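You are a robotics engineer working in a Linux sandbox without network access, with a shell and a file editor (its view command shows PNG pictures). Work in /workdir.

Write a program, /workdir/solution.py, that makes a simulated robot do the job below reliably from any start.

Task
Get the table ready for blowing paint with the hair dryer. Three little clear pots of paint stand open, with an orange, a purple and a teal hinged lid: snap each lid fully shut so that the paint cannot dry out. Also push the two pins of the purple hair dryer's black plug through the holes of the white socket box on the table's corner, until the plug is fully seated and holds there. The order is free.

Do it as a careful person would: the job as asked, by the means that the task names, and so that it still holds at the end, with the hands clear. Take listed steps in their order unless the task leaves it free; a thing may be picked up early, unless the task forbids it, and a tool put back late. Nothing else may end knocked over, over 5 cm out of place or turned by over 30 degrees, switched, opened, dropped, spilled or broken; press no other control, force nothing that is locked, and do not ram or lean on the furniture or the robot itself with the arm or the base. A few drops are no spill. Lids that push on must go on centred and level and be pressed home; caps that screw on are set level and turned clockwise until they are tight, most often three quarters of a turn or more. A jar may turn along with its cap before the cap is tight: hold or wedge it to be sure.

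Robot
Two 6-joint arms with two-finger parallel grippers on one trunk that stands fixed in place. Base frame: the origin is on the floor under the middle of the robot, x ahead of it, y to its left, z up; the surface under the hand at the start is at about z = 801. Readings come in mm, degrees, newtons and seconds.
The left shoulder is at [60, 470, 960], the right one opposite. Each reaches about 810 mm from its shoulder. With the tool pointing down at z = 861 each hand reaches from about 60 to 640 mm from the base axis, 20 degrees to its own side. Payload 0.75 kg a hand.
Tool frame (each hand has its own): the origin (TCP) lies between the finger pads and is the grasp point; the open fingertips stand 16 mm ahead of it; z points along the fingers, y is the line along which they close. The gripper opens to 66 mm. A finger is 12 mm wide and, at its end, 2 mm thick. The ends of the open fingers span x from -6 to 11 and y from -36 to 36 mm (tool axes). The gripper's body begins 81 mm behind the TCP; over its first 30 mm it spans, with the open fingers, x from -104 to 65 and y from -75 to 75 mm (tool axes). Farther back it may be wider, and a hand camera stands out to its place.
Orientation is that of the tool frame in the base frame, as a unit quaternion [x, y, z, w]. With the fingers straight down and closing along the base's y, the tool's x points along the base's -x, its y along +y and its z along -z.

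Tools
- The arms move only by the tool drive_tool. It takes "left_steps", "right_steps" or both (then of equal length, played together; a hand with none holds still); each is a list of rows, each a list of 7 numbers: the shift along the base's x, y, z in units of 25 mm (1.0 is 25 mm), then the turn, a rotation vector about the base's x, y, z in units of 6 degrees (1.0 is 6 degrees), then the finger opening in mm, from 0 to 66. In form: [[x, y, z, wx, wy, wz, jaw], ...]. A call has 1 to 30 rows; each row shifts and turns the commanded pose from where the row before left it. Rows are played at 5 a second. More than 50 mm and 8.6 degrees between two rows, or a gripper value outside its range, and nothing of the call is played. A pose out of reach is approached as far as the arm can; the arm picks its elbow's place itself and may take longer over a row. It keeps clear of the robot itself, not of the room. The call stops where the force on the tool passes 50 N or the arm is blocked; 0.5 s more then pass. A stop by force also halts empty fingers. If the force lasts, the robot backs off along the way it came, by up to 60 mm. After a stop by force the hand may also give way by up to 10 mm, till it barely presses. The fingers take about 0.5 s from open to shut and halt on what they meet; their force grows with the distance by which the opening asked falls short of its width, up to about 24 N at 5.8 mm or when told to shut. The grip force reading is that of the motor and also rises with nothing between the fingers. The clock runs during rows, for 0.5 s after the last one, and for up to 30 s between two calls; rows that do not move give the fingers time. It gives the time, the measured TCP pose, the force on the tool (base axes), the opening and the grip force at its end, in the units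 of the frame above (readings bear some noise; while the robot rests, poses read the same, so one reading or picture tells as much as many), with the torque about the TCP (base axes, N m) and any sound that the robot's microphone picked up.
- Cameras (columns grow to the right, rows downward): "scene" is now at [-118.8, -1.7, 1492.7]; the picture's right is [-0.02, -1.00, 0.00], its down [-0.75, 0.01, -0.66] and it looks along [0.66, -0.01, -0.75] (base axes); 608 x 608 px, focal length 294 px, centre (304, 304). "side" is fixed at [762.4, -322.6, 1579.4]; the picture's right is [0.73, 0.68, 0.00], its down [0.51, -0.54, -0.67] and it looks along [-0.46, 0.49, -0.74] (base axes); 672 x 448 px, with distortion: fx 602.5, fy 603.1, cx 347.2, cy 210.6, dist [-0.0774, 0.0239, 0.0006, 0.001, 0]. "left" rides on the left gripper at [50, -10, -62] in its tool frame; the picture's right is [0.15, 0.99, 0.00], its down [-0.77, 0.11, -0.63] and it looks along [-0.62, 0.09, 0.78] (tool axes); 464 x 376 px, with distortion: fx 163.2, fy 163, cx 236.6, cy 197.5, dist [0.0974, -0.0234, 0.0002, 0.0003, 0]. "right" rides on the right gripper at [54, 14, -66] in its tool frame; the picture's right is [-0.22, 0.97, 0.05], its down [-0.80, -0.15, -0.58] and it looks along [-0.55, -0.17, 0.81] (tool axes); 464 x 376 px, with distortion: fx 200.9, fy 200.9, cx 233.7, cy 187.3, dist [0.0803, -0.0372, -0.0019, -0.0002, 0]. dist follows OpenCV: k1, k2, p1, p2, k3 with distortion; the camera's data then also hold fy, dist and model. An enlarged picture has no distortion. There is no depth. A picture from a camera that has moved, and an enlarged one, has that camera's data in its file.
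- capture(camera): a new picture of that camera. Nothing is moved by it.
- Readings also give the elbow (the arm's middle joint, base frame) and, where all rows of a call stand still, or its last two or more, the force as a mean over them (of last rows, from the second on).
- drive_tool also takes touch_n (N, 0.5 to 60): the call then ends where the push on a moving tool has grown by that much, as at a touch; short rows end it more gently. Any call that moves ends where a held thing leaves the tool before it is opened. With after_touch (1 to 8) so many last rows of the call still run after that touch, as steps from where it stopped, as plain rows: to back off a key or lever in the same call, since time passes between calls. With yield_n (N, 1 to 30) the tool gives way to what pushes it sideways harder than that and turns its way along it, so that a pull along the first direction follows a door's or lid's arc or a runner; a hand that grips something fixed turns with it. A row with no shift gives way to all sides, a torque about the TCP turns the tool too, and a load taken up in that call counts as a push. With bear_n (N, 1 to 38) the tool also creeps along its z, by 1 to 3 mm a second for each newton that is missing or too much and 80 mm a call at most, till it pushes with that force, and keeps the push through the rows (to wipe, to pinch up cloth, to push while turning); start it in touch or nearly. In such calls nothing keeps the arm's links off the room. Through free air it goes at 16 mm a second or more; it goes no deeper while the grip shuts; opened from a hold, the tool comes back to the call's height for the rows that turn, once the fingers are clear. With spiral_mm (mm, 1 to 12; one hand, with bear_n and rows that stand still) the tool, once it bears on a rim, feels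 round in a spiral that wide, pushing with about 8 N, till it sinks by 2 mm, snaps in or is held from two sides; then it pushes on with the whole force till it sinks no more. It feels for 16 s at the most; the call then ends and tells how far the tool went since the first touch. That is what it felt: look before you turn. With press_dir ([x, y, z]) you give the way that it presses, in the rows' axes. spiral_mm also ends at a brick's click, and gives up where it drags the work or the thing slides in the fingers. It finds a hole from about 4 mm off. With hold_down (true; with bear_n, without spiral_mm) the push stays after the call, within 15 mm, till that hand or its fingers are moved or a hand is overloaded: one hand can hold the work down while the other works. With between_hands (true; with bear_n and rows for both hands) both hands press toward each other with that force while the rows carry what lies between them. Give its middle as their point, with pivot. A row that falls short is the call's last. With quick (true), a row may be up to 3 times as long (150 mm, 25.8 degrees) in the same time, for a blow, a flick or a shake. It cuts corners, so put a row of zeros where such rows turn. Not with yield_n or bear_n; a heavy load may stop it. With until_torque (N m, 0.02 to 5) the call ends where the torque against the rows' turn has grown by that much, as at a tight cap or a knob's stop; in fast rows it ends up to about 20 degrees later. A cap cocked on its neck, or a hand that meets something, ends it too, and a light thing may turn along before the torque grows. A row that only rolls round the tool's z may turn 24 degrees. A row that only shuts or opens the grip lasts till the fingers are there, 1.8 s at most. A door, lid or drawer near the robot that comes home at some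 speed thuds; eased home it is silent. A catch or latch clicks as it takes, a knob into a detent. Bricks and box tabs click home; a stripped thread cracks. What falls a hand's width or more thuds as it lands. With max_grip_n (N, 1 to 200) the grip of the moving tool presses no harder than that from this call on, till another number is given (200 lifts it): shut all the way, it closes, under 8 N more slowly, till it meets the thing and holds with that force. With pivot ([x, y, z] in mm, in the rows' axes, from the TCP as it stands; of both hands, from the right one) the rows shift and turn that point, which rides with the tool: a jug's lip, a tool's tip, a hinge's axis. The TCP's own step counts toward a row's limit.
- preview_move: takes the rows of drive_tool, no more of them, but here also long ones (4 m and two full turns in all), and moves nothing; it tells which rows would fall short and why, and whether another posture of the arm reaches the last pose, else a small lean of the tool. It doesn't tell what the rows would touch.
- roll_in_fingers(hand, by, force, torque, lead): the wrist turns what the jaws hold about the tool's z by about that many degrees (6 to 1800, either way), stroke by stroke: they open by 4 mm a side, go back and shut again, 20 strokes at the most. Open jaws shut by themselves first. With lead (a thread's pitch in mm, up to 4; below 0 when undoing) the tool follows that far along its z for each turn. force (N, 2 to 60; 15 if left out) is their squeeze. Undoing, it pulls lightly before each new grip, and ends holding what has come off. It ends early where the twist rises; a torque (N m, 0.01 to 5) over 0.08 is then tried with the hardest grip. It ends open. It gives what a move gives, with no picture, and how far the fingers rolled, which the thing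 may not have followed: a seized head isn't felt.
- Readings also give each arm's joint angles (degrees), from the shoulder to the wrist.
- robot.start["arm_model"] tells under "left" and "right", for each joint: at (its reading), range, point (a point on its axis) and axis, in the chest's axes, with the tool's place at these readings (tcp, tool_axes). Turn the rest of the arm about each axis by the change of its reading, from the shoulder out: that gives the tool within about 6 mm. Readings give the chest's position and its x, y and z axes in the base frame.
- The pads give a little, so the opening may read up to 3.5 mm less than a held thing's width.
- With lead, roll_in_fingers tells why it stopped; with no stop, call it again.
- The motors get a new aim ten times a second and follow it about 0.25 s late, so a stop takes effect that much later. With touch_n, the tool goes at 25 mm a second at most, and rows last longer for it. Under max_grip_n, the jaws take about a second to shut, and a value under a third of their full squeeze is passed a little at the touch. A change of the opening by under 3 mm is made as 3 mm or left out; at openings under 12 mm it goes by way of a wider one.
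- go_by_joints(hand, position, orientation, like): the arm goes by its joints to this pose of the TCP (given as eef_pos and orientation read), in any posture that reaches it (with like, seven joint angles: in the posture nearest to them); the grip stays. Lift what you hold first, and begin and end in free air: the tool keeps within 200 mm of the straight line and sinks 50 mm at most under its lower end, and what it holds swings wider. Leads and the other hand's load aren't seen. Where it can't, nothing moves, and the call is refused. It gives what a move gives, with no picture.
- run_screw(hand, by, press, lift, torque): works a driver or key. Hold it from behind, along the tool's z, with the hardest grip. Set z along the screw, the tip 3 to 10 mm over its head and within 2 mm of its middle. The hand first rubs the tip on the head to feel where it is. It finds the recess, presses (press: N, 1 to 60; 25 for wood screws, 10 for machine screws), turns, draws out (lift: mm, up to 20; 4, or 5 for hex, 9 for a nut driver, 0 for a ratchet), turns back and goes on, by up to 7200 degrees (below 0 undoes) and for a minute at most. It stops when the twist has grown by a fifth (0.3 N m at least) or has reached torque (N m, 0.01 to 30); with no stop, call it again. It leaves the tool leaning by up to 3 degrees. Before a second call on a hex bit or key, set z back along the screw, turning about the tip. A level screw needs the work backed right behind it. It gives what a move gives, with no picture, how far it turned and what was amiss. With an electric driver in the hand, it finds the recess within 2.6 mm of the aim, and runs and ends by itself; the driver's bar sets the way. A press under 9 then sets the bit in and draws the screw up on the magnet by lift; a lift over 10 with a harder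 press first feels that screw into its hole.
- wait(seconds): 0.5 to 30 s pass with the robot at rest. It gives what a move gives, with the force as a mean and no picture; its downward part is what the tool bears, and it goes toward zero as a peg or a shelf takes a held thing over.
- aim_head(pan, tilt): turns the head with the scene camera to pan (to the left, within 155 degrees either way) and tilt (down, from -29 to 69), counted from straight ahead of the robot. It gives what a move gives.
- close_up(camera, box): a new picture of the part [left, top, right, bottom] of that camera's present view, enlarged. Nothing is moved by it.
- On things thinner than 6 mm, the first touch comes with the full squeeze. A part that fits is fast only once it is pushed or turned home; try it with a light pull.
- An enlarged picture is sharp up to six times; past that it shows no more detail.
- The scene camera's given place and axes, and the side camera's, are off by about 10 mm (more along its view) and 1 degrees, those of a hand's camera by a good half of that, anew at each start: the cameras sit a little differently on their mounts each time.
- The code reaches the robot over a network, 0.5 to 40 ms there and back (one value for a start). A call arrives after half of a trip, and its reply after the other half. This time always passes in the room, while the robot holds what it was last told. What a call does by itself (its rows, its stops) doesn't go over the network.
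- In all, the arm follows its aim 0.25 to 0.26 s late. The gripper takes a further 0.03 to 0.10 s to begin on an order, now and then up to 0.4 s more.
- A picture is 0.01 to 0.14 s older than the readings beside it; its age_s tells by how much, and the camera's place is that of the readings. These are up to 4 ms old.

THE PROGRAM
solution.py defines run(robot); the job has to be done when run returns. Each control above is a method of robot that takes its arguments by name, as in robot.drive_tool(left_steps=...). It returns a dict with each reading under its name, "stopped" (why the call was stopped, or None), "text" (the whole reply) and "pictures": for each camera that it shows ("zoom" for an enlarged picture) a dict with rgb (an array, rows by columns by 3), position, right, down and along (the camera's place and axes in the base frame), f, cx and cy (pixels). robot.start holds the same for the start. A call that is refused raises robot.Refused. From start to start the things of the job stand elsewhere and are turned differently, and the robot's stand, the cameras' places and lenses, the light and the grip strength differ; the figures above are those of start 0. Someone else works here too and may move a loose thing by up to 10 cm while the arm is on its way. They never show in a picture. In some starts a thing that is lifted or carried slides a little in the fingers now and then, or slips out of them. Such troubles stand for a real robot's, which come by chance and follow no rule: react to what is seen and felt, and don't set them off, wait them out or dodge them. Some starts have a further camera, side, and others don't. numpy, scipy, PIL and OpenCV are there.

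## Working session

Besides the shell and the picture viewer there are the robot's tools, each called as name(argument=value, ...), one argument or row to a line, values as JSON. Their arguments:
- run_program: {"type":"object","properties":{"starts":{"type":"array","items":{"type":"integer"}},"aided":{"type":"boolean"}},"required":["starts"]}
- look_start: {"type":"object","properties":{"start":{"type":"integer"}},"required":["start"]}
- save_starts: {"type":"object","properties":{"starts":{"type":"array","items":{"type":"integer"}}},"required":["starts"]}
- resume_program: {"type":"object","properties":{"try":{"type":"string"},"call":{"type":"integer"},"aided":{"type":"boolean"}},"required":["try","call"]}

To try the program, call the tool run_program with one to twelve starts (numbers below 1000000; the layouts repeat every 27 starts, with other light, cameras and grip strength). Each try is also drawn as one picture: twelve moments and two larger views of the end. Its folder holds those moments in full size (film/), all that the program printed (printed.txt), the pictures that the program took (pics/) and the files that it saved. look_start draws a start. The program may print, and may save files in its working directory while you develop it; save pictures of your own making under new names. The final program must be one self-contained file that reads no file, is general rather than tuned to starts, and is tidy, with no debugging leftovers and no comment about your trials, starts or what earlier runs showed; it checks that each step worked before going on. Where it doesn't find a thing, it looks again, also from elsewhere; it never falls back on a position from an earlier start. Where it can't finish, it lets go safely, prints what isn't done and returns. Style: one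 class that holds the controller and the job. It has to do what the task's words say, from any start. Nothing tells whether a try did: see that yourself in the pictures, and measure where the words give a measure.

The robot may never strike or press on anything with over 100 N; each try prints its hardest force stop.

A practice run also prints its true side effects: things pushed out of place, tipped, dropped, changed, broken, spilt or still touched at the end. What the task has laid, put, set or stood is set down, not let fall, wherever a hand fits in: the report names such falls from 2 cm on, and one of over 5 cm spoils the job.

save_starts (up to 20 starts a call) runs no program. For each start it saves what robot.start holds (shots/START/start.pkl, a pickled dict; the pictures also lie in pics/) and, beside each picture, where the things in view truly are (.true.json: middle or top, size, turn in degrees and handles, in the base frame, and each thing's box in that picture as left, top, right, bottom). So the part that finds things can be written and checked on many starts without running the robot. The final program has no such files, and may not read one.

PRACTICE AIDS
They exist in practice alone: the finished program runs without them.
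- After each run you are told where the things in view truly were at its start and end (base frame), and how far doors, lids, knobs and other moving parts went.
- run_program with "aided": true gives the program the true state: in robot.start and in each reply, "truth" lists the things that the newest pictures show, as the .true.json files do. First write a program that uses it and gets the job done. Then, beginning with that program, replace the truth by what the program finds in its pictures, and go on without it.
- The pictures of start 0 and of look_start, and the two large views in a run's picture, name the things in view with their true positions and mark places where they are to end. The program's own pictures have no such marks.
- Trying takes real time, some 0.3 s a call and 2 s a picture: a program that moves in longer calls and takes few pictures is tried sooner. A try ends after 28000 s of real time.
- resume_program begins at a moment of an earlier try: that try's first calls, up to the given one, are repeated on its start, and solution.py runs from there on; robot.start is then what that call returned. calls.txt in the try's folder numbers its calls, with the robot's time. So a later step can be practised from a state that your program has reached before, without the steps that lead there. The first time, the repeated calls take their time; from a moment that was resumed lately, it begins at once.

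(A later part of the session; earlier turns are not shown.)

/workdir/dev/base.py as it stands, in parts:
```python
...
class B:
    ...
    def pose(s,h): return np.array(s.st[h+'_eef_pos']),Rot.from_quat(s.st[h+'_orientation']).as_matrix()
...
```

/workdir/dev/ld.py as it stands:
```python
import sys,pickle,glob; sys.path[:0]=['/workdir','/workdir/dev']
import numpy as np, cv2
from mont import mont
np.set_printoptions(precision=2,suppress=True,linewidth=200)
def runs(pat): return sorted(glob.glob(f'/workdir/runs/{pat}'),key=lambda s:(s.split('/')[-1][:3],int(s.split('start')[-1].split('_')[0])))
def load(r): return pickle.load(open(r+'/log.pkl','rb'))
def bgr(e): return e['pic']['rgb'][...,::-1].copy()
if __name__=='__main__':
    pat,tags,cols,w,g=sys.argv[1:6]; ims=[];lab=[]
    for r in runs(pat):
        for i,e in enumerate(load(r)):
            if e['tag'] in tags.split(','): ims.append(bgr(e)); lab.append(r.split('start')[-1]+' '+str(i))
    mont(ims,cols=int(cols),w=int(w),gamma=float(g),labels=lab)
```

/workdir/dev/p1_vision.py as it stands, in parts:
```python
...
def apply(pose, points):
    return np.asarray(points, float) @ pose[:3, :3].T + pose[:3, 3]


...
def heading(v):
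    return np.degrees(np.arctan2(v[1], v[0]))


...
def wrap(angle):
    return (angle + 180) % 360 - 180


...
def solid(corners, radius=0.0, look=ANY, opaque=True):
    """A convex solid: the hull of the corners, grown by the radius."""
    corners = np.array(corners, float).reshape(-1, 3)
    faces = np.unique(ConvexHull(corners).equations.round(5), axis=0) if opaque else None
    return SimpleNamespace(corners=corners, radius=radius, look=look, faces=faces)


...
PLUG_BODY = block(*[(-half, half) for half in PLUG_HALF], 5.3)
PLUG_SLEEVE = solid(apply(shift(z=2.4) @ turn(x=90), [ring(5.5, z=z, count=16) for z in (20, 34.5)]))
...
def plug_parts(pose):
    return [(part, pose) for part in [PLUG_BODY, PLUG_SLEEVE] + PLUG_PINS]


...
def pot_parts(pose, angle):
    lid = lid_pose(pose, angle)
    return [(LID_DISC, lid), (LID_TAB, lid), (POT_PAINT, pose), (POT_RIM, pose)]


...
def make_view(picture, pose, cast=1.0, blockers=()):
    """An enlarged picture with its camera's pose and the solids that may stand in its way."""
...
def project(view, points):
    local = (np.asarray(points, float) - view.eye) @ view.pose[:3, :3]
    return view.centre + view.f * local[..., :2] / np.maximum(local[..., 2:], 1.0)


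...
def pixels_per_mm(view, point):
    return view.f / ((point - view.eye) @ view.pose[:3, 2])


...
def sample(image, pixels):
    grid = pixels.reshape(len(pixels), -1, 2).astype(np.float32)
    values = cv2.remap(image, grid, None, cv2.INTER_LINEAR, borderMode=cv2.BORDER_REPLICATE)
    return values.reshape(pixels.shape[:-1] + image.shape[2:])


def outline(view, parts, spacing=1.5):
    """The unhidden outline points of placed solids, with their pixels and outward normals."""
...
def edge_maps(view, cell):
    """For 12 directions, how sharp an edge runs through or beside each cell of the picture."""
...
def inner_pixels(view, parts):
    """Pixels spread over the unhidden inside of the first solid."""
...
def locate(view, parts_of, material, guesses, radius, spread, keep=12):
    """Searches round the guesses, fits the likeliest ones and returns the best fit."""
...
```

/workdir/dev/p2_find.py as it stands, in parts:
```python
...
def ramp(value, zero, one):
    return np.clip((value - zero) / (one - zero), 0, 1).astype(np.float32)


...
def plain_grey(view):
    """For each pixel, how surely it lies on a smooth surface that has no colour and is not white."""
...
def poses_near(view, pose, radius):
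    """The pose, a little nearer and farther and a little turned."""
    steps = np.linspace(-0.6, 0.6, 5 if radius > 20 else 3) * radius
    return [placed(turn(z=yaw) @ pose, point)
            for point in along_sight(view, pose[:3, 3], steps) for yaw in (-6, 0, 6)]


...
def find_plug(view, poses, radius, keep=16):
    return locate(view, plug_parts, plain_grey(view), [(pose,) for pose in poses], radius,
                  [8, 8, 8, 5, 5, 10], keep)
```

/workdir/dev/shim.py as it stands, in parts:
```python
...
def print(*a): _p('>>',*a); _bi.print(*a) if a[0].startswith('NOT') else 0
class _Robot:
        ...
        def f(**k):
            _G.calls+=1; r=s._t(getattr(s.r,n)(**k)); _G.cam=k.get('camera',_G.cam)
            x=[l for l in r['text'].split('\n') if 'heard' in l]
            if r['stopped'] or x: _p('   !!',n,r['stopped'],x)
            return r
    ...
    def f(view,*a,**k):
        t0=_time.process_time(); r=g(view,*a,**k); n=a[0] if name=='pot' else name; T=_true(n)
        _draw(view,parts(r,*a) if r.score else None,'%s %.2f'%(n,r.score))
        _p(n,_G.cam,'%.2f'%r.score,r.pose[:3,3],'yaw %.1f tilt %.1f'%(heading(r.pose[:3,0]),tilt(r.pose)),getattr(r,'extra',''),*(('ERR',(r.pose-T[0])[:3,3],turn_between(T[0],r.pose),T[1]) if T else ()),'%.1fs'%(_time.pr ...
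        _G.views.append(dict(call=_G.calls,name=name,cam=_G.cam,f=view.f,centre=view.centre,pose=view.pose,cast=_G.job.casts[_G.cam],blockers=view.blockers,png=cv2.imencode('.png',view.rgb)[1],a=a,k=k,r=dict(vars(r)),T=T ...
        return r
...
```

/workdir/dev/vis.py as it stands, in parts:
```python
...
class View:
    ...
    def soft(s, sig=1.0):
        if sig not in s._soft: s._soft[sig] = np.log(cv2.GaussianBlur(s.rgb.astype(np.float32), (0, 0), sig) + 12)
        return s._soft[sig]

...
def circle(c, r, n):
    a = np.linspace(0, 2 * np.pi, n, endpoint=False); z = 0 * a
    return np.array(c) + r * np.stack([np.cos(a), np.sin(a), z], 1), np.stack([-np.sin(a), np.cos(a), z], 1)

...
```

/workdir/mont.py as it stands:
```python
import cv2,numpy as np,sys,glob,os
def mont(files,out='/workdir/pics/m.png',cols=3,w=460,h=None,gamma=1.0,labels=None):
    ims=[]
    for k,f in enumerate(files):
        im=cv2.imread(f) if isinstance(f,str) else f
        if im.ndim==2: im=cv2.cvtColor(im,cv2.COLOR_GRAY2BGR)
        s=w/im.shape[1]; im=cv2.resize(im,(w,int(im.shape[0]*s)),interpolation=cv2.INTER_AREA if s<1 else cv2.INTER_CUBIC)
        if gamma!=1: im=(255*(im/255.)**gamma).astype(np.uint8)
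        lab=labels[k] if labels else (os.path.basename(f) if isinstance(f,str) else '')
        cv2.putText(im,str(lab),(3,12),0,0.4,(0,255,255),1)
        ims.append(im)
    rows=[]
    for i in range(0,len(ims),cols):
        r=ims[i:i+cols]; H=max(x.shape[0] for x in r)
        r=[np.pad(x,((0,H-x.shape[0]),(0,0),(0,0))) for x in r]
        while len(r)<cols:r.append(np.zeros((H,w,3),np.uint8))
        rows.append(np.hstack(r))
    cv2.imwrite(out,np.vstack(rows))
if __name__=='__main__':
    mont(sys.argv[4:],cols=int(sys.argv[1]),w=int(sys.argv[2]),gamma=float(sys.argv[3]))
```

run_program(
  starts=[8],
  aided=true,
)

```text
start 8: the program ran to its end; ended at 33 s after 39 calls; force stops 0; side effects: the hand isn't clear of pot lid; picture: runs/014_start8/film.png
truly, at the start (base frame, mm): orange pot lid middle [424.0, 85.0, 859.0], turned to 104.7 degrees (shut 0.0, open 130.0); purple pot lid middle [620.0, 146.0, 860.0], turned to 93.0 degrees (shut 0.0, open 130.0); teal pot lid middle [419.0, 170.0, 858.0], turned to 108.7 degrees (shut 0.0, open 130.0); hair dryer plug middle [457.0, -142.0, 812.0], turned 135.0 degrees; table socket middle [387.0, -284.0, 825.0], turned 88.0 degrees; bottle cap middle [419.0, 337.0, 939.0], turned 30.0 degrees; bottle cap middle [414.0, 420.0, 939.0], turned 128.0 degrees; red paint bottle middle [419.0, 337.0, 867.0], turned 30.0 degrees; timer dial middle [416.0, 0.0, 838.0], turned to 0.0 degrees (shut 0.0, open 355.0); kitchen timer middle [416.0, 0.0, 808.0], turned 75.0 degrees; teal-lidded pot middle [454.0, 181.0, 811.0], turned 108.0 degrees; yellow paint bottle middle [414.0, 420.0, 867.0], turned 128.0 degrees; pouring medium pump middle [597.0, 393.0, 990.0], slid to -0.0 (shut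 0.0, open 18.0); orange-lidded pot middle [459.0, 78.0, 811.0], turned 79.0 degrees; hair dryer middle [651.0, -62.0, 814.0], turned 96.0 degrees; bottle cap middle [490.0, 519.0, 939.0], turned 80.0 degrees
truly, at the end (base frame, mm): orange pot lid middle [424.0, 85.0, 859.0], turned to 104.7 degrees (shut 0.0, open 130.0); purple pot lid middle [620.0, 146.0, 860.0], turned to 93.0 degrees (shut 0.0, open 130.0); teal pot lid middle [456.0, 182.0, 840.0], turned to 13.9 degrees (shut 0.0, open 130.0); hair dryer plug middle [457.0, -142.0, 812.0], turned 135.0 degrees; table socket middle [387.0, -284.0, 825.0], turned 88.0 degrees; teal-lidded pot middle [456.0, 182.0, 811.0], turned 107.0 degrees; orange-lidded pot middle [459.0, 78.0, 811.0], turned 79.0 degrees; red paint bottle middle [419.0, 337.0, 867.0], turned 30.0 degrees; bottle cap middle [419.0, 337.0, 939.0], turned 30.0 degrees; purple-lidded pot middle [643.0, 165.0, 811.0], turned 130.0 degrees; timer dial middle [416.0, 0.0, 838.0], turned to 0.0 degrees (shut 0.0, open 355.0); kitchen timer middle [416.0, 0.0, 808.0], turned 75.0 degrees; yellow paint bottle middle [414.0, 420.0, 867.0], turned 128.0 degrees; pouring medium bottle middle [615.0, 386.0, 878.0], turned -112.0 degrees; bottle cap middle [414.0, 420.0, 939.0], turned 128.0 degrees; pouring medium pump middle [597.0, 393.0, 990.0], slid to -0.0 (shut 0.0, open 18.0)
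truly, parts that move: orange pot lid turns from 0 (shut) to 130 (open) degrees: 104.7 at the start, 104.7 to 104.7 on the way, 104.7 at the end; purple pot lid turns from 0 (shut) to 130 (open) degrees: 93 at the start, 93 to 93 on the way, 93 at the end; teal pot lid turns from 0 (shut) to 130 (open) degrees: 108.7 at the start, 13.9 to 108.7 on the way, 13.9 at the end; timer dial turns from 0 (shut) to 355 (open) degrees: 0 at the start, 0 to 0 on the way, 0 at the end; pouring medium pump slides from 0 (shut) to 18 (open) mm: -0 at the start, -0 to -0 on the way, -0 at the end
```

```bash
cd /workdir && tail -10 runs/014_start8/dbg.txt | python -c "
import sys,re
for l in sys.stdin: print(re.findall(r\"'(?:now|centre|tilt|yaw)': (?:\[.*?\]|[-0-9.]+)\",l)[1:])"
```

```text
["'now': 108.7", "'centre': [455.0, 181.0, 811.0]", "'yaw': 107.0", "'tilt': 0"]
["'now': 101.6", "'centre': [456.0, 182.0, 811.0]", "'yaw': 107.0", "'tilt': 0"]
["'now': 95.2", "'centre': [456.0, 182.0, 811.0]", "'yaw': 107.0", "'tilt': 0"]
["'now': 89.8", "'centre': [456.0, 182.0, 811.0]", "'yaw': 107.0", "'tilt': 0"]
["'now': 84.5", "'centre': [456.0, 182.0, 811.0]", "'yaw': 107.0", "'tilt': 0"]
["'now': 78.3", "'centre': [456.0, 182.0, 811.0]", "'yaw': 107.0", "'tilt': 0"]
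["'now': 66.9", "'centre': [456.0, 182.0, 811.0]", "'yaw': 107.0", "'tilt': 0"]
["'now': 51.9", "'centre': [456.0, 182.0, 811.0]", "'yaw': 107.0", "'tilt': 0"]
["'now': 33.2", "'centre': [456.0, 182.0, 811.0]", "'yaw': 107.0", "'tilt': 0"]
["'now': 13.9", "'centre': [456.0, 182.0, 811.0]", "'yaw': 107.0", "'tilt': 0"]
```

```bash
cd /workdir && python mont.py 3 480 1 runs/012_start3/v088_plug.jpg runs/012_start3/v089_plug.jpg runs/012_start3/v107_plug.jpg runs/012_start6/v091_plug.jpg runs/012_start6/v094_plug.jpg runs/012_start7/v276_plug.jpg; grep "plug right" runs/012_start3/dbg.txt | cut -c1-140; grep "plug right" runs/012_start7/dbg.txt | head -3| cut -c1-140
```

```text
#107 plug right 0.42 [540.  -84.  821.1] yaw -179.3 tilt 2.2 [] ERR [-24.    6.   -8.4] [ -0.1   2.5 -95.3] 0 0.5s
#134 plug right 0.39 [ 616.8 -187.   802.7] yaw -84.9 tilt 8.6 [] ERR [ 52.8 -97.  -26.8] [ 7.5 -4.3 -1.2] 0 0.5s
#161 plug right 0.50 [ 475.5 -196.   841.4] yaw -86.0 tilt 5.4 [] ERR [ -88.5 -106.    11.9] [-4.2  3.5 -2.1] 0 0.4s
#163 plug right 0.51 [ 483.4 -196.6  851.7] yaw -87.7 tilt 4.5 [] ERR [ -80.6 -106.6   22.2] [ 0.7  4.4 -3.6] 0 0.3s
#166 plug right 0.48 [ 486.9 -198.2  851.6] yaw -87.2 tilt 8.4 [] ERR [ -77.1 -108.2   22.1] [-0.2  8.4 -3.2] 0 0.3s
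#193 plug right 0.51 [ 475.1 -196.6  835.9] yaw -85.4 tilt 3.9 [] ERR [ -88.9 -106.6    6.4] [ 0.6 -3.9 -1.4] 0 0.4s
#195 plug right 0.48 [ 479.7 -199.2  845.6] yaw -86.5 tilt 5.6 [] ERR [ -84.3 -109.2   16.1] [-3.  -4.8 -2.4] 0 0.3s
#222 plug right 0.50 [355.5 -99.5 834.9] yaw 92.9 tilt 3.1 [] ERR [-208.5   -9.5    5.4] [  3.8   2.9 176.8] 0 0.4s
#247 plug right 0.51 [ 475.4 -198.3  824.8] yaw -86.1 tilt 2.4 [] ERR [ -88.6 -108.3   -4.7] [-2.3  0.7 -2.1] 0 0.4s
#249 plug right 0.39 [ 470.  -200.6  835.1] yaw -86.2 tilt 4.7 [] ERR [ -94.  -110.6    5.6] [-4.5 -1.2 -2.2] 0 0.3s
#276 plug right 0.45 [ 377.6 -189.5  849.3] yaw -93.2 tilt 3.6 [] ERR [-77.4  -2.5  10.8] [ 0.1 -3.6 29.7] 4 0.4s
#291 plug right 0.85 [ 459.7 -199.9  841.1] yaw -125.7 tilt 1.6 [] ERR [  4.7 -12.9   2.6] [-1.1  1.1 -2.7] 4 0.4s
#294 plug right 0.81 [ 459.1 -199.2  840.8] yaw -125.4 tilt 3.5 [] ERR [  4.1 -12.2   2.3] [-1.6  3.1 -2.4] 4 0.3s
```

View /workdir/pics/m.png

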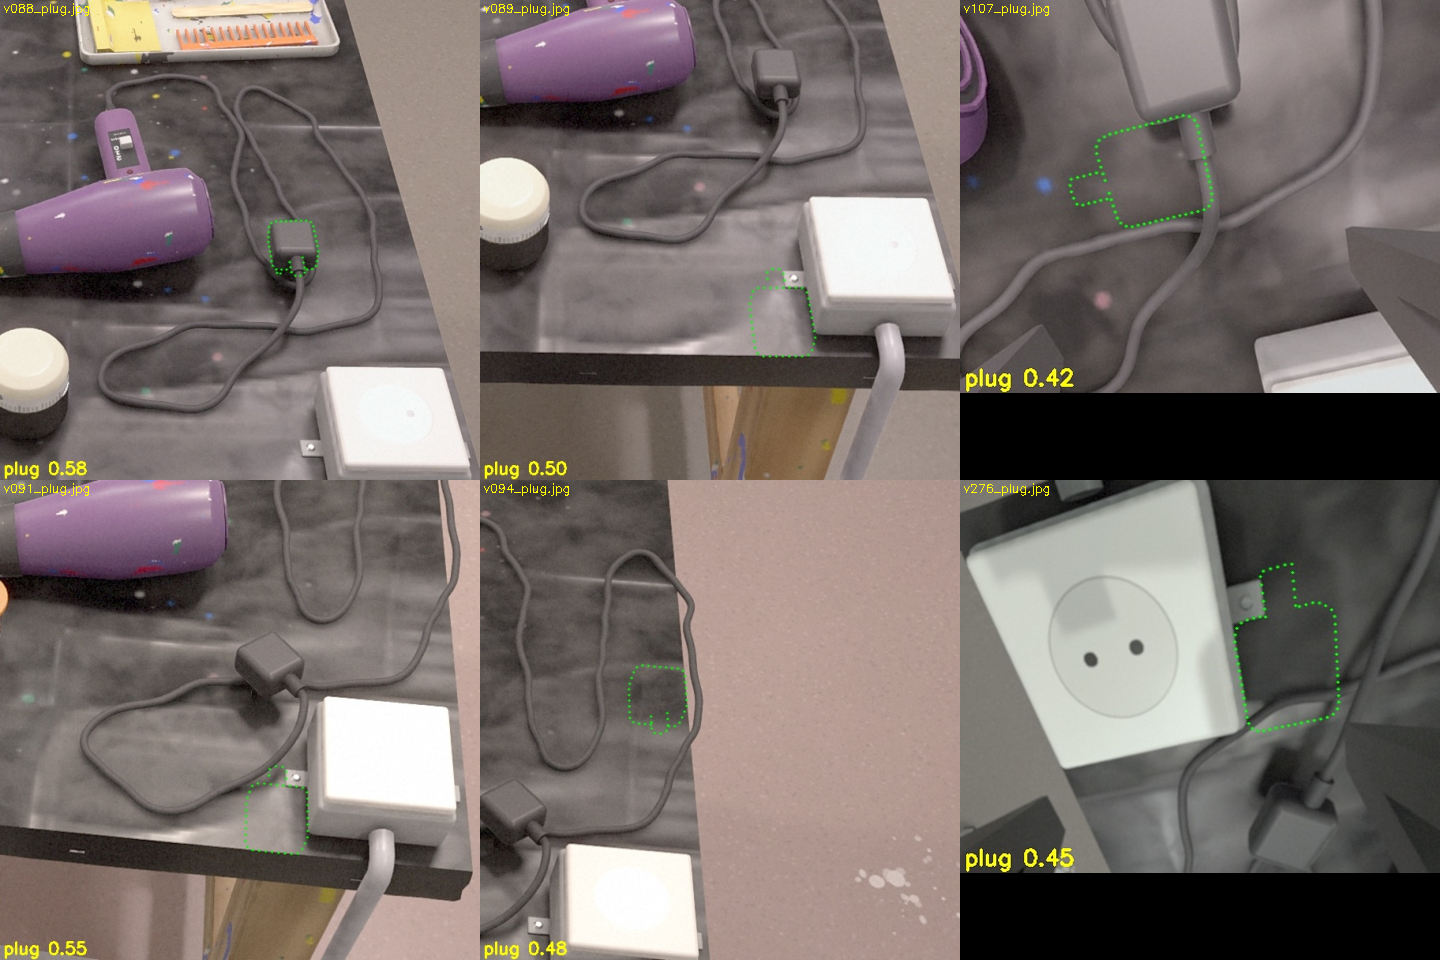

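```bash
cd /workdir && cat > dev/lv.py <<'E'
"logged views of shim runs"
from ld import *
import time
exec(open('/workdir/dev/p1_vision.py').read()+open('/workdir/dev/p2_find.py').read())
def views(pat,name,cams):
    for r in runs(pat):
        for e in load(r)[1]:
            if e['name']==name and e['cam'] in cams: e['run']=r.split('/')[-1]; yield e
def mk(e): return make_view(dict(rgb=cv2.imdecode(e['png'],1),f=e['f'],cx=e['centre'][0]+.5,cy=e['centre'][1]+.5),e['pose'],e['cast'],e['blockers'])
def draw(v,parts,im=None,col=(0,255,0),gamma=0.6,sp=2.5):
    if im is None: im=(255*(v.rgb[...,::-1]/255.)**gamma).astype(np.uint8).copy()
    if parts:
      for p in outline(v,parts,sp).pixels:
        if np.abs(p).max()<5000: cv2.circle(im,(int(p[0]*16),int(p[1]*16)),14,col,-1,cv2.LINE_AA,4)
    return im
def crop(im,v,p,r=50):
    c=project(v,p); h=int(r*pixels_per_mm(v,p)); return cv2.getRectSubPix(im,(2*h,2*h),tuple(map(float,c.clip(0,np.array(im.shape[1::-1])-1))))
E
cat > dev/b2.py <<'E'
from lv import *
ims=[];lab=[];seen={}
for e in views('012*','plug',['scene']):
    seen[e['run']]=seen.get(e['run'],0)+1
    if seen[e['run']]>12 or e['run'] in lab: continue
    v=mk(e); T=e['T'][0]
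    if abs(project(v,T[:3,3])-304).max()>210: continue
    r=find_plug(v,poses_near(v,T,30),30)
    print(e['run'],r.score,v.faint,(r.pose-T)[:3,3],sample(plain_grey(v),inner_pixels(v,plug_parts(r.pose))).mean(),np.median(sample(v.rgb,inner_pixels(v,plug_parts(r.pose))),0))
    c=crop(v.rgb[...,::-1].copy(),v,r.pose[:3,3],60); k=128/np.median(c)
    ims+=[(c*k).clip(0,255).astype(np.uint8),crop((edge_maps(v,1).max(0)*255).astype(np.uint8),v,r.pose[:3,3],60)]; lab+=[e['run'],'%.2f'%r.score]
mont(ims,cols=6,w=250,labels=lab)
E
cd dev; python b2.py
```

```text
012_start1 0.6369754994034672 0.017438538 [ -1.09   4.53 -28.09] 0.88396645 [84.  75.5 71.5]
012_start2 0.8446790034075125 0.016754199 [ 12.41 -13.15 -20.95] 0.97730964 [69. 62. 61.]
012_start3 0.5844915118708567 0.025792934 [  4.59 -16.99 -40.77] 0.87742674 [65.5 57.5 59.5]
012_start4 0.7126652580606958 0.017017711 [ 21.46 -13.85 -18.22] 0.9310471 [50.5 42.  36. ]
012_start5 0.5585736215515635 0.027450075 [  9.55   3.5  -17.83] 0.8770861 [51. 47. 49.]
012_start6 0.6384088092031283 0.02746765 [ 21.88   7.41 -31.1 ] 0.96441203 [55. 48. 46.]
012_start7 0.6941990787893857 0.017537573 [ 29.66 -18.57 -14.03] 0.9293147 [37.5 37.5 37. ]
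012_start8 0.6618083883097681 0.017793411 [ 21.33 -22.1  -10.06] 0.962347 [78. 73. 73.]
```

View /workdir/pics/m.png

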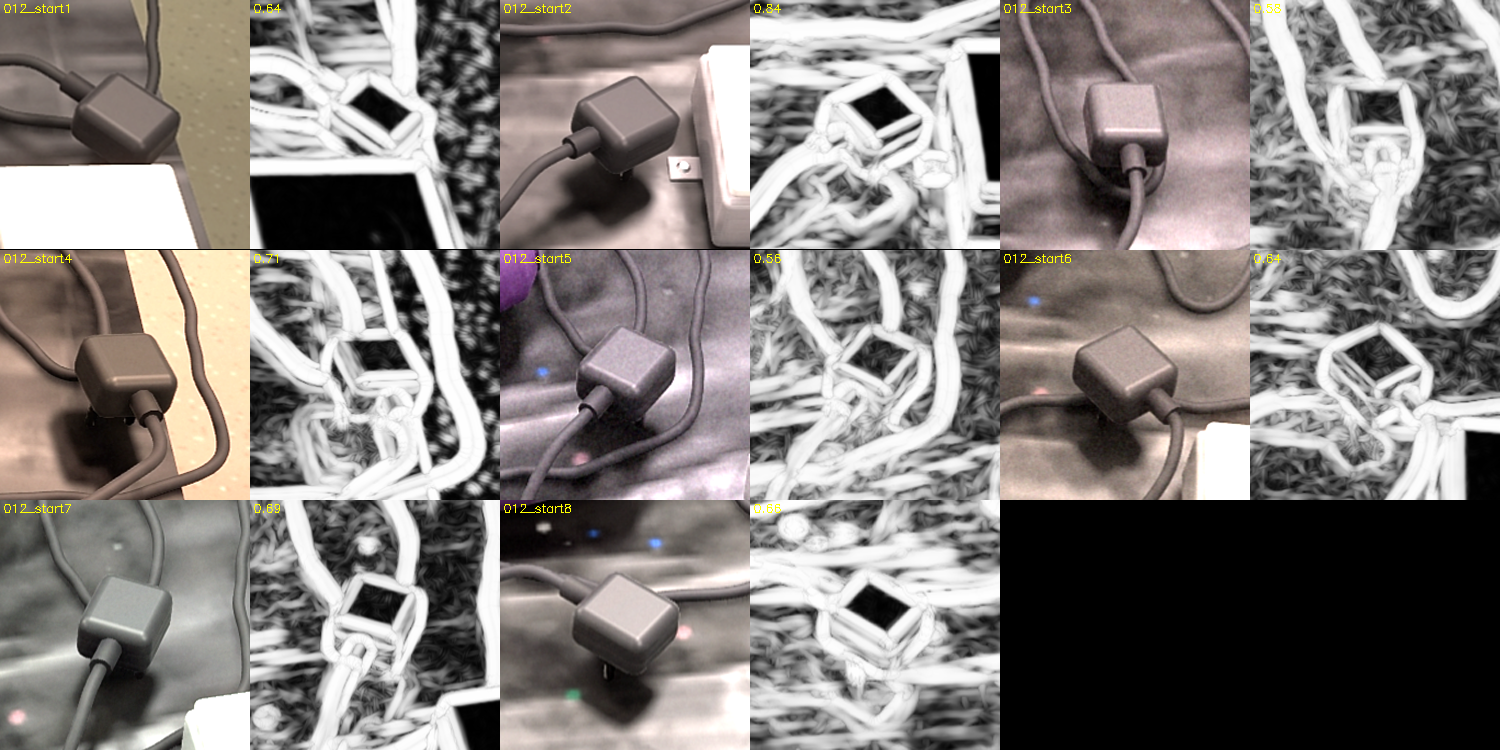

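```bash
cd /workdir && cat > dev/b3.py <<'E'
from lv import *
def rough(v,s=2.0):
    g=cv2.GaussianBlur(v.soft.mean(-1),(0,0),s); gy,gx=np.gradient(g)
    return np.sqrt(cv2.GaussianBlur(gx*gx+gy*gy,(0,0),3.0))
if __name__=='__main__':
  ims=[];lab=[];seen={}
  for e in views('012*','plug',['scene']):
    seen[e['run']]=seen.get(e['run'],0)+1
    if seen[e['run']]>12 or e['run'] in lab: continue
    v=mk(e); T=e['T'][0]
    if abs(project(v,T[:3,3])-304).max()>210: continue
    r=find_plug(v,poses_near(v,T,30),30); R=rough(v)
    top=project(v,apply(r.pose,[(x,y,12) for x in (-5,0,5) for y in (-5,0,5)]))
    grain=np.sqrt(v.faint**2-.015**2)/4
    print(e['run'],'grain %.4f'%grain,'top',sample(R,top)/grain,'table pct',np.percentile(R[v.hsv[...,2]<.4]/grain,[1,5,25,50]))
    ims+=[(ramp(R/grain,0.9,0.2)*255).astype(np.uint8)]; lab+=[e['run']]
  mont(ims,cols=4,w=360,labels=lab)
E
cd dev; python b3.py
```

```text
012_start1 grain 0.0022 top [2.04 2.39 2.39 0.39 0.32 0.38 0.62 0.66 0.66] table pct [0.38 0.62 1.46 4.7 ]
012_start2 grain 0.0019 top [0.68 0.66 0.65 0.42 0.4  0.44 0.5  0.45 0.55] table pct [ 0.93  1.57  5.5  10.35]
012_start3 grain 0.0052 top [0.47 0.37 0.64 0.47 0.31 0.73 0.48 0.33 0.68] table pct [0.55 1.   2.11 3.62]
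012_start4 grain 0.0020 top [0.74 0.44 0.6  0.78 0.66 0.8  0.58 0.43 0.7 ] table pct [1.25 2.15 4.61 8.69]
012_start5 grain 0.0057 top [0.51 0.57 0.57 0.53 0.43 0.36 0.42 0.42 0.48] table pct [0.64 1.04 1.97 3.31]
012_start6 grain 0.0058 top [0.26 0.25 0.38 0.26 0.37 0.44 0.45 0.35 0.47] table pct [0.47 0.68 1.55 2.69]
012_start7 grain 0.0023 top [0.46 0.4  0.53 0.55 0.32 0.43 0.57 0.36 0.41] table pct [0.38 0.6  1.48 4.3 ]
012_start8 grain 0.0024 top [0.96 0.9  0.71 0.26 0.42 0.34 0.96 1.09 1.2 ] table pct [1.13 2.33 4.83 7.75]
```

View /workdir/pics/m.png

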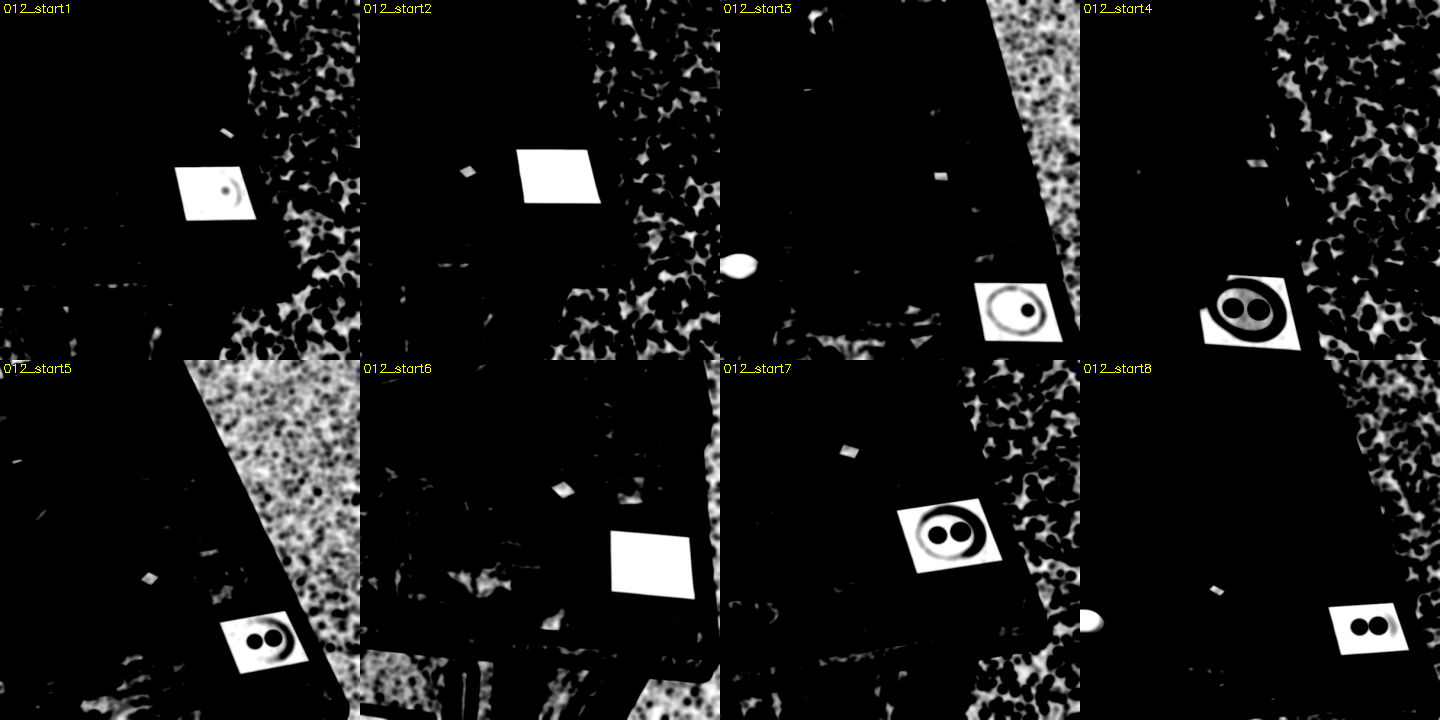

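```bash
cd /workdir && cat > dev/b4.py <<'E'
from lv import *
from b3 import rough
H=float(sys.argv[1]); 
TOP=solid(list(product((-H,H),(-H-2,H+2),[12.3])),1.0,opaque=False)
def parts(p): return [(TOP,p),(PLUG_BODY,p),(PLUG_SLEEVE,p)]
def even(v):
    grain=np.sqrt(v.faint**2-.015**2)/4
    R=cv2.erode(rough(v),np.ones((13,13)))
    return plain_grey(v)*(0.4+0.6*ramp(R/(grain+0.001),1.1,0.5))
seen={};out={}
for e in views('012*','plug',['scene']):
    seen[e['run']]=seen.get(e['run'],0)+1
    if seen[e['run']]>9: continue
    v=mk(e); T=e['T'][0]
    r=locate(v,parts,even(v),[(p,) for p in e['a'][0]],35,[8,8,8,5,5,10],16)
    d=norm(project(v,r.pose[:3,3])-project(v,T[:3,3]))/pixels_per_mm(v,T[:3,3]); ins=abs(project(v,T[:3,3])-304).max()<220
    out.setdefault(e['run'],[]).append(('T%.2f(%d)'%(r.score,wrap(heading(r.pose[:3,0])-heading(T[:3,0]))) if d<30 else 'f%.2f'%r.score+('MISS' if ins else '')))
for k,o in out.items(): print(k,*o)
E
cd dev; python b4.py 13 > /tmp/o1 & python b4.py 14 > /tmp/o2; wait; cat /tmp/o1; echo; cat /tmp/o2
```

```text
012_start1 T0.44(-176) f0.28MISS f0.18 f0.22 T0.33(39) f0.31MISS f0.21 f0.35 f0.20
012_start2 T0.55(0) f0.28MISS f0.18MISS T0.50(0)
012_start3 T0.53(0) f0.23 f0.28MISS f0.26 f0.29 f0.22 f0.24MISS f0.26MISS f0.26
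012_start4 f0.22 f0.19 T0.57(0)
012_start5 T0.53(3)
012_start6 T0.62(-3) f0.27MISS f0.29 f0.26 f0.29 f0.26 f0.26 f0.28 f0.30
012_start7 T0.48(-175) T0.51(-178) T0.63(0) T0.30(-90) f0.21MISS T0.31(-90) T0.32(-90)
012_start8 T0.54(0)

012_start1 T0.43(0) f0.27MISS f0.19 f0.18 f0.32MISS f0.29MISS f0.22 f0.35 f0.18
012_start2 T0.51(0) f0.28MISS f0.20MISS T0.43(0)
012_start3 T0.46(-1) f0.23 f0.28MISS f0.29 f0.28 f0.19 f0.22MISS f0.27MISS f0.27
012_start4 f0.19 f0.19 T0.57(0)
012_start5 T0.39(0)
012_start6 T0.55(-2) f0.27MISS f0.27 f0.25 f0.23 f0.23 f0.26 f0.28 f0.28
012_start7 f0.36MISS T0.42(-178) T0.50(0) f0.29MISS f0.28MISS f0.29MISS f0.30MISS
012_start8 T0.44(1)
```

```bash
cd /workdir && cat > dev/b5.py <<'E'
from lv import *
from b3 import rough
H=float(sys.argv[1]); 
TOP=solid(list(product((-H,H),(-H-2,H+2),[12.3])),1.0,opaque=False)
def parts(p): return [(TOP,p),(PLUG_BODY,p),(PLUG_SLEEVE,p)]
def even(v):
    grain=np.sqrt(v.faint**2-.015**2)/4
    R=cv2.erode(rough(v),np.ones((13,13)))
    return plain_grey(v)*(0.4+0.6*ramp(R/(grain+0.001),1.1,0.5))
out={};ims=[]
for e in views('012*','plug',['right']):
    if e['a'][1]<15 : continue
    v=mk(e); T=e['T'][0]
    r=locate(v,parts,even(v),[(p,) for p in e['a'][0]],e['a'][1],[8,8,8,5,5,10],16)
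    d=norm(project(v,r.pose[:3,3])-project(v,T[:3,3]))/pixels_per_mm(v,T[:3,3])
    out.setdefault(e['run'],[]).append('%s%.2f/%.2f/m%.2f(%d)'%('T' if d<30 else 'f',e['r']['score'],r.score,sample(even(v),inner_pixels(v,parts(r.pose))).mean(),wrap(heading(r.pose[:3,0])-heading(T[:3,0]))))
    if d<30 and e['a'][1]>20: ims.append(draw(v,parts(r.pose)))
for k,o in out.items(): print(k,*o)
mont(ims,cols=4,w=340)
E
cd dev; python b4.py 12 > /tmp/o1 & python b5.py 12.5 > /tmp/o2; wait; cat /tmp/o1; echo; cat /tmp/o2
```

```text
012_start1 T0.49(-2) f0.30MISS f0.16 f0.19 f0.33MISS f0.31MISS f0.23 f0.34 f0.21
012_start2 T0.75(0) f0.28MISS f0.18MISS T0.60(0)
012_start3 T0.55(-2) f0.25 f0.29MISS f0.25 f0.28 f0.23 f0.23MISS f0.27MISS f0.24
012_start4 f0.20 f0.19 T0.57(0)
012_start5 T0.60(3)
012_start6 T0.57(-2) f0.27MISS f0.26 f0.27 f0.25 f0.24 f0.27 f0.29 f0.30
012_start7 T0.62(-175) T0.64(2) T0.66(0) f0.25MISS f0.23MISS f0.25MISS f0.23MISS
012_start8 T0.59(-1)

012_start1 T0.77/0.60/m0.97(0) T0.86/0.48/m0.71(0)
012_start2 T0.76/0.67/m0.96(0) T0.74/0.54/m0.87(1) T0.71/0.60/m0.95(1) T0.86/0.58/m0.95(0)
012_start3 T0.42/0.23/m0.72(-4) f0.39/0.20/m0.63(7) f0.50/0.30/m0.94(89) f0.51/0.16/m0.43(-3) f0.51/0.32/m0.83(-3) f0.48/0.18/m0.45(-2) f0.50/0.23/m0.81(174) f0.51/0.29/m0.90(88) f0.39/0.19/m0.60(1)
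012_start4 T0.77/0.42/m0.61(0) T0.82/0.51/m0.78(0)
012_start5 T0.81/0.62/m0.87(0) T0.77/0.54/m0.84(0)
012_start6 f0.54/0.19/m0.75(51) f0.47/0.16/m0.46(143) f0.47/0.30/m0.92(-129) f0.48/0.29/m0.91(50) f0.43/0.28/m0.90(50) f0.53/0.21/m0.65(142) f0.44/0.25/m0.69(140) f0.53/0.21/m0.82(-39) f0.47/0.18/m0.47(141)
012_start7 f0.45/0.28/m0.66(29) T0.85/0.51/m0.76(-2) T0.81/0.48/m0.90(-2)
012_start8 T0.78/0.58/m0.82(3) T0.84/0.50/m0.70(2)
```

View /workdir/pics/m.png

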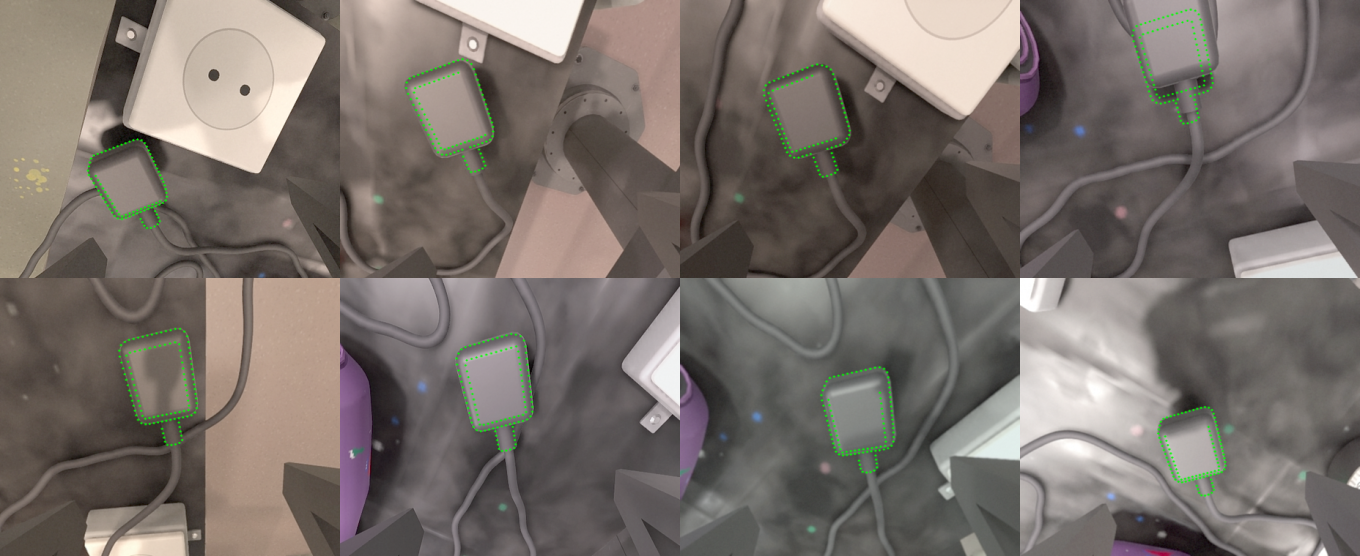

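```bash
cd /workdir
cat > dev/b6.py <<'E'
from lv import *
out={}
for e in views('012*','pot',['scene','left']):
    r=e['r']; c=e['a'][0]
    if not r['score'] or norm((r['pose']-e['T'][0])[:2,3])>40 or abs(r['extra'][0]-e['T'][1])>10: continue
    v=mk(e); px=inner_pixels(v,pot_parts(r['pose'],*r['extra'])); h=np.median(sample(v.hsv,px),0)
    out.setdefault((c,e['run'][-1],e['cam'][0]),[]).append([*h,*e['cast']])
for k in sorted(out):
    a=np.array(out[k]); print(*k,'h %d-%d s %.2f-%.2f v %.2f-%.2f'%(a[:,0].min(),a[:,0].max(),a[:,1].min(),a[:,1].max(),a[:,2].min(),a[:,2].max()),a[0,3:] if k[0]=='purple' else '',end=' | ' if k[2]=='l' else '\n')
E
cd dev; python b6.py
```

```text
orange 1 l h 28-29 s 0.63-0.87 v 0.36-0.93  | orange 1 s h 30-31 s 0.60-0.89 v 0.33-0.75 
orange 2 l h 28-38 s 0.46-0.90 v 0.53-0.86  | orange 2 s h 26-37 s 0.42-0.89 v 0.72-0.93 
orange 3 l h 27-29 s 0.69-0.91 v 0.33-0.72  | orange 3 s h 28-29 s 0.71-0.82 v 0.56-0.81 
orange 4 l h 27-29 s 0.73-0.98 v 0.51-0.90  | orange 4 s h 27-27 s 0.90-0.90 v 0.38-0.38 
orange 5 l h 28-30 s 0.68-0.93 v 0.33-0.74  | orange 5 s h 29-29 s 0.94-0.94 v 0.33-0.33 
orange 6 l h 30-31 s 0.58-0.78 v 0.35-0.77  | orange 6 s h 28-28 s 0.60-0.78 v 0.45-0.81 
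orange 7 l h 32-34 s 0.69-0.91 v 0.49-0.94  | orange 7 s h 30-30 s 0.75-0.85 v 0.35-0.74 
orange 8 l h 27-27 s 0.48-0.87 v 0.44-0.73  | orange 8 s h 25-25 s 0.90-0.90 v 0.36-0.36 
purple 1 l h 273-282 s 0.31-0.39 v 0.39-0.70 [1.07 1.   0.93] | purple 1 s h 258-275 s 0.24-0.39 v 0.46-0.63 [1.09 0.99 0.92]
purple 2 l h 238-257 s 0.28-0.46 v 0.60-0.66 [1.17 0.95 0.88] | purple 2 s h 246-270 s 0.17-0.35 v 0.54-0.61 [1.07 0.96 0.97]
purple 3 l h 270-273 s 0.45-0.60 v 0.26-0.66 [1.07 0.98 0.95] | purple 3 s h 274-277 s 0.42-0.58 v 0.26-0.65 [1.08 0.96 0.96]
purple 4 l h 283-288 s 0.36-0.57 v 0.23-0.63 [1.11 0.95 0.94] | purple 4 s h 278-278 s 0.60-0.60 v 0.24-0.24 [1.16 0.98 0.86]
purple 5 l h 270-272 s 0.45-0.53 v 0.23-0.61 [1.08 0.97 0.95] | purple 5 s h 276-276 s 0.49-0.49 v 0.23-0.23 [1.04 0.96 0.99]
purple 6 l h 265-270 s 0.38-0.48 v 0.26-0.64 [1.13 0.96 0.91] | purple 6 s h 271-279 s 0.36-0.48 v 0.26-0.67 [1.1  0.98 0.92]
purple 7 l h 273-278 s 0.44-0.57 v 0.25-0.71 [1.06 1.   0.94] | purple 7 s h 279-284 s 0.42-0.60 v 0.20-0.58 [1.01 1.02 0.97]
purple 8 l h 258-262 s 0.50-0.62 v 0.35-0.83 [1.16 0.97 0.87] | purple 8 s h 271-272 s 0.57-0.58 v 0.35-0.35 [1.05 0.98 0.96]
teal 1 l h 180-182 s 0.43-0.59 v 0.28-0.67  | teal 1 s h 180-182 s 0.48-0.62 v 0.23-0.60 
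teal 2 l h 170-176 s 0.52-0.60 v 0.48-0.89  | teal 2 s h 165-169 s 0.32-0.51 v 0.54-0.79 
teal 3 l h 181-184 s 0.53-0.71 v 0.18-0.60  | teal 3 s h 176-178 s 0.51-0.69 v 0.22-0.64 
teal 4 l h 163-165 s 0.52-0.70 v 0.27-0.71  | teal 4 s h 173-173 s 0.55-0.55 v 0.30-0.30 
teal 5 l h 182-185 s 0.45-0.64 v 0.25-0.62  | teal 5 s h 180-180 s 0.51-0.51 v 0.36-0.36 
teal 6 l h 173-175 s 0.48-0.60 v 0.24-0.64  | teal 6 s h 172-177 s 0.39-0.48 v 0.31-0.64 
teal 7 l h 179-181 s 0.55-0.61 v 0.28-0.73  | teal 7 s h 180-181 s 0.54-0.72 v 0.21-0.57 
teal 8 l h 176-177 s 0.64-0.70 v 0.26-0.27  | teal 8 s h 168-169 s 0.66-0.70 v 0.26-0.29 
```

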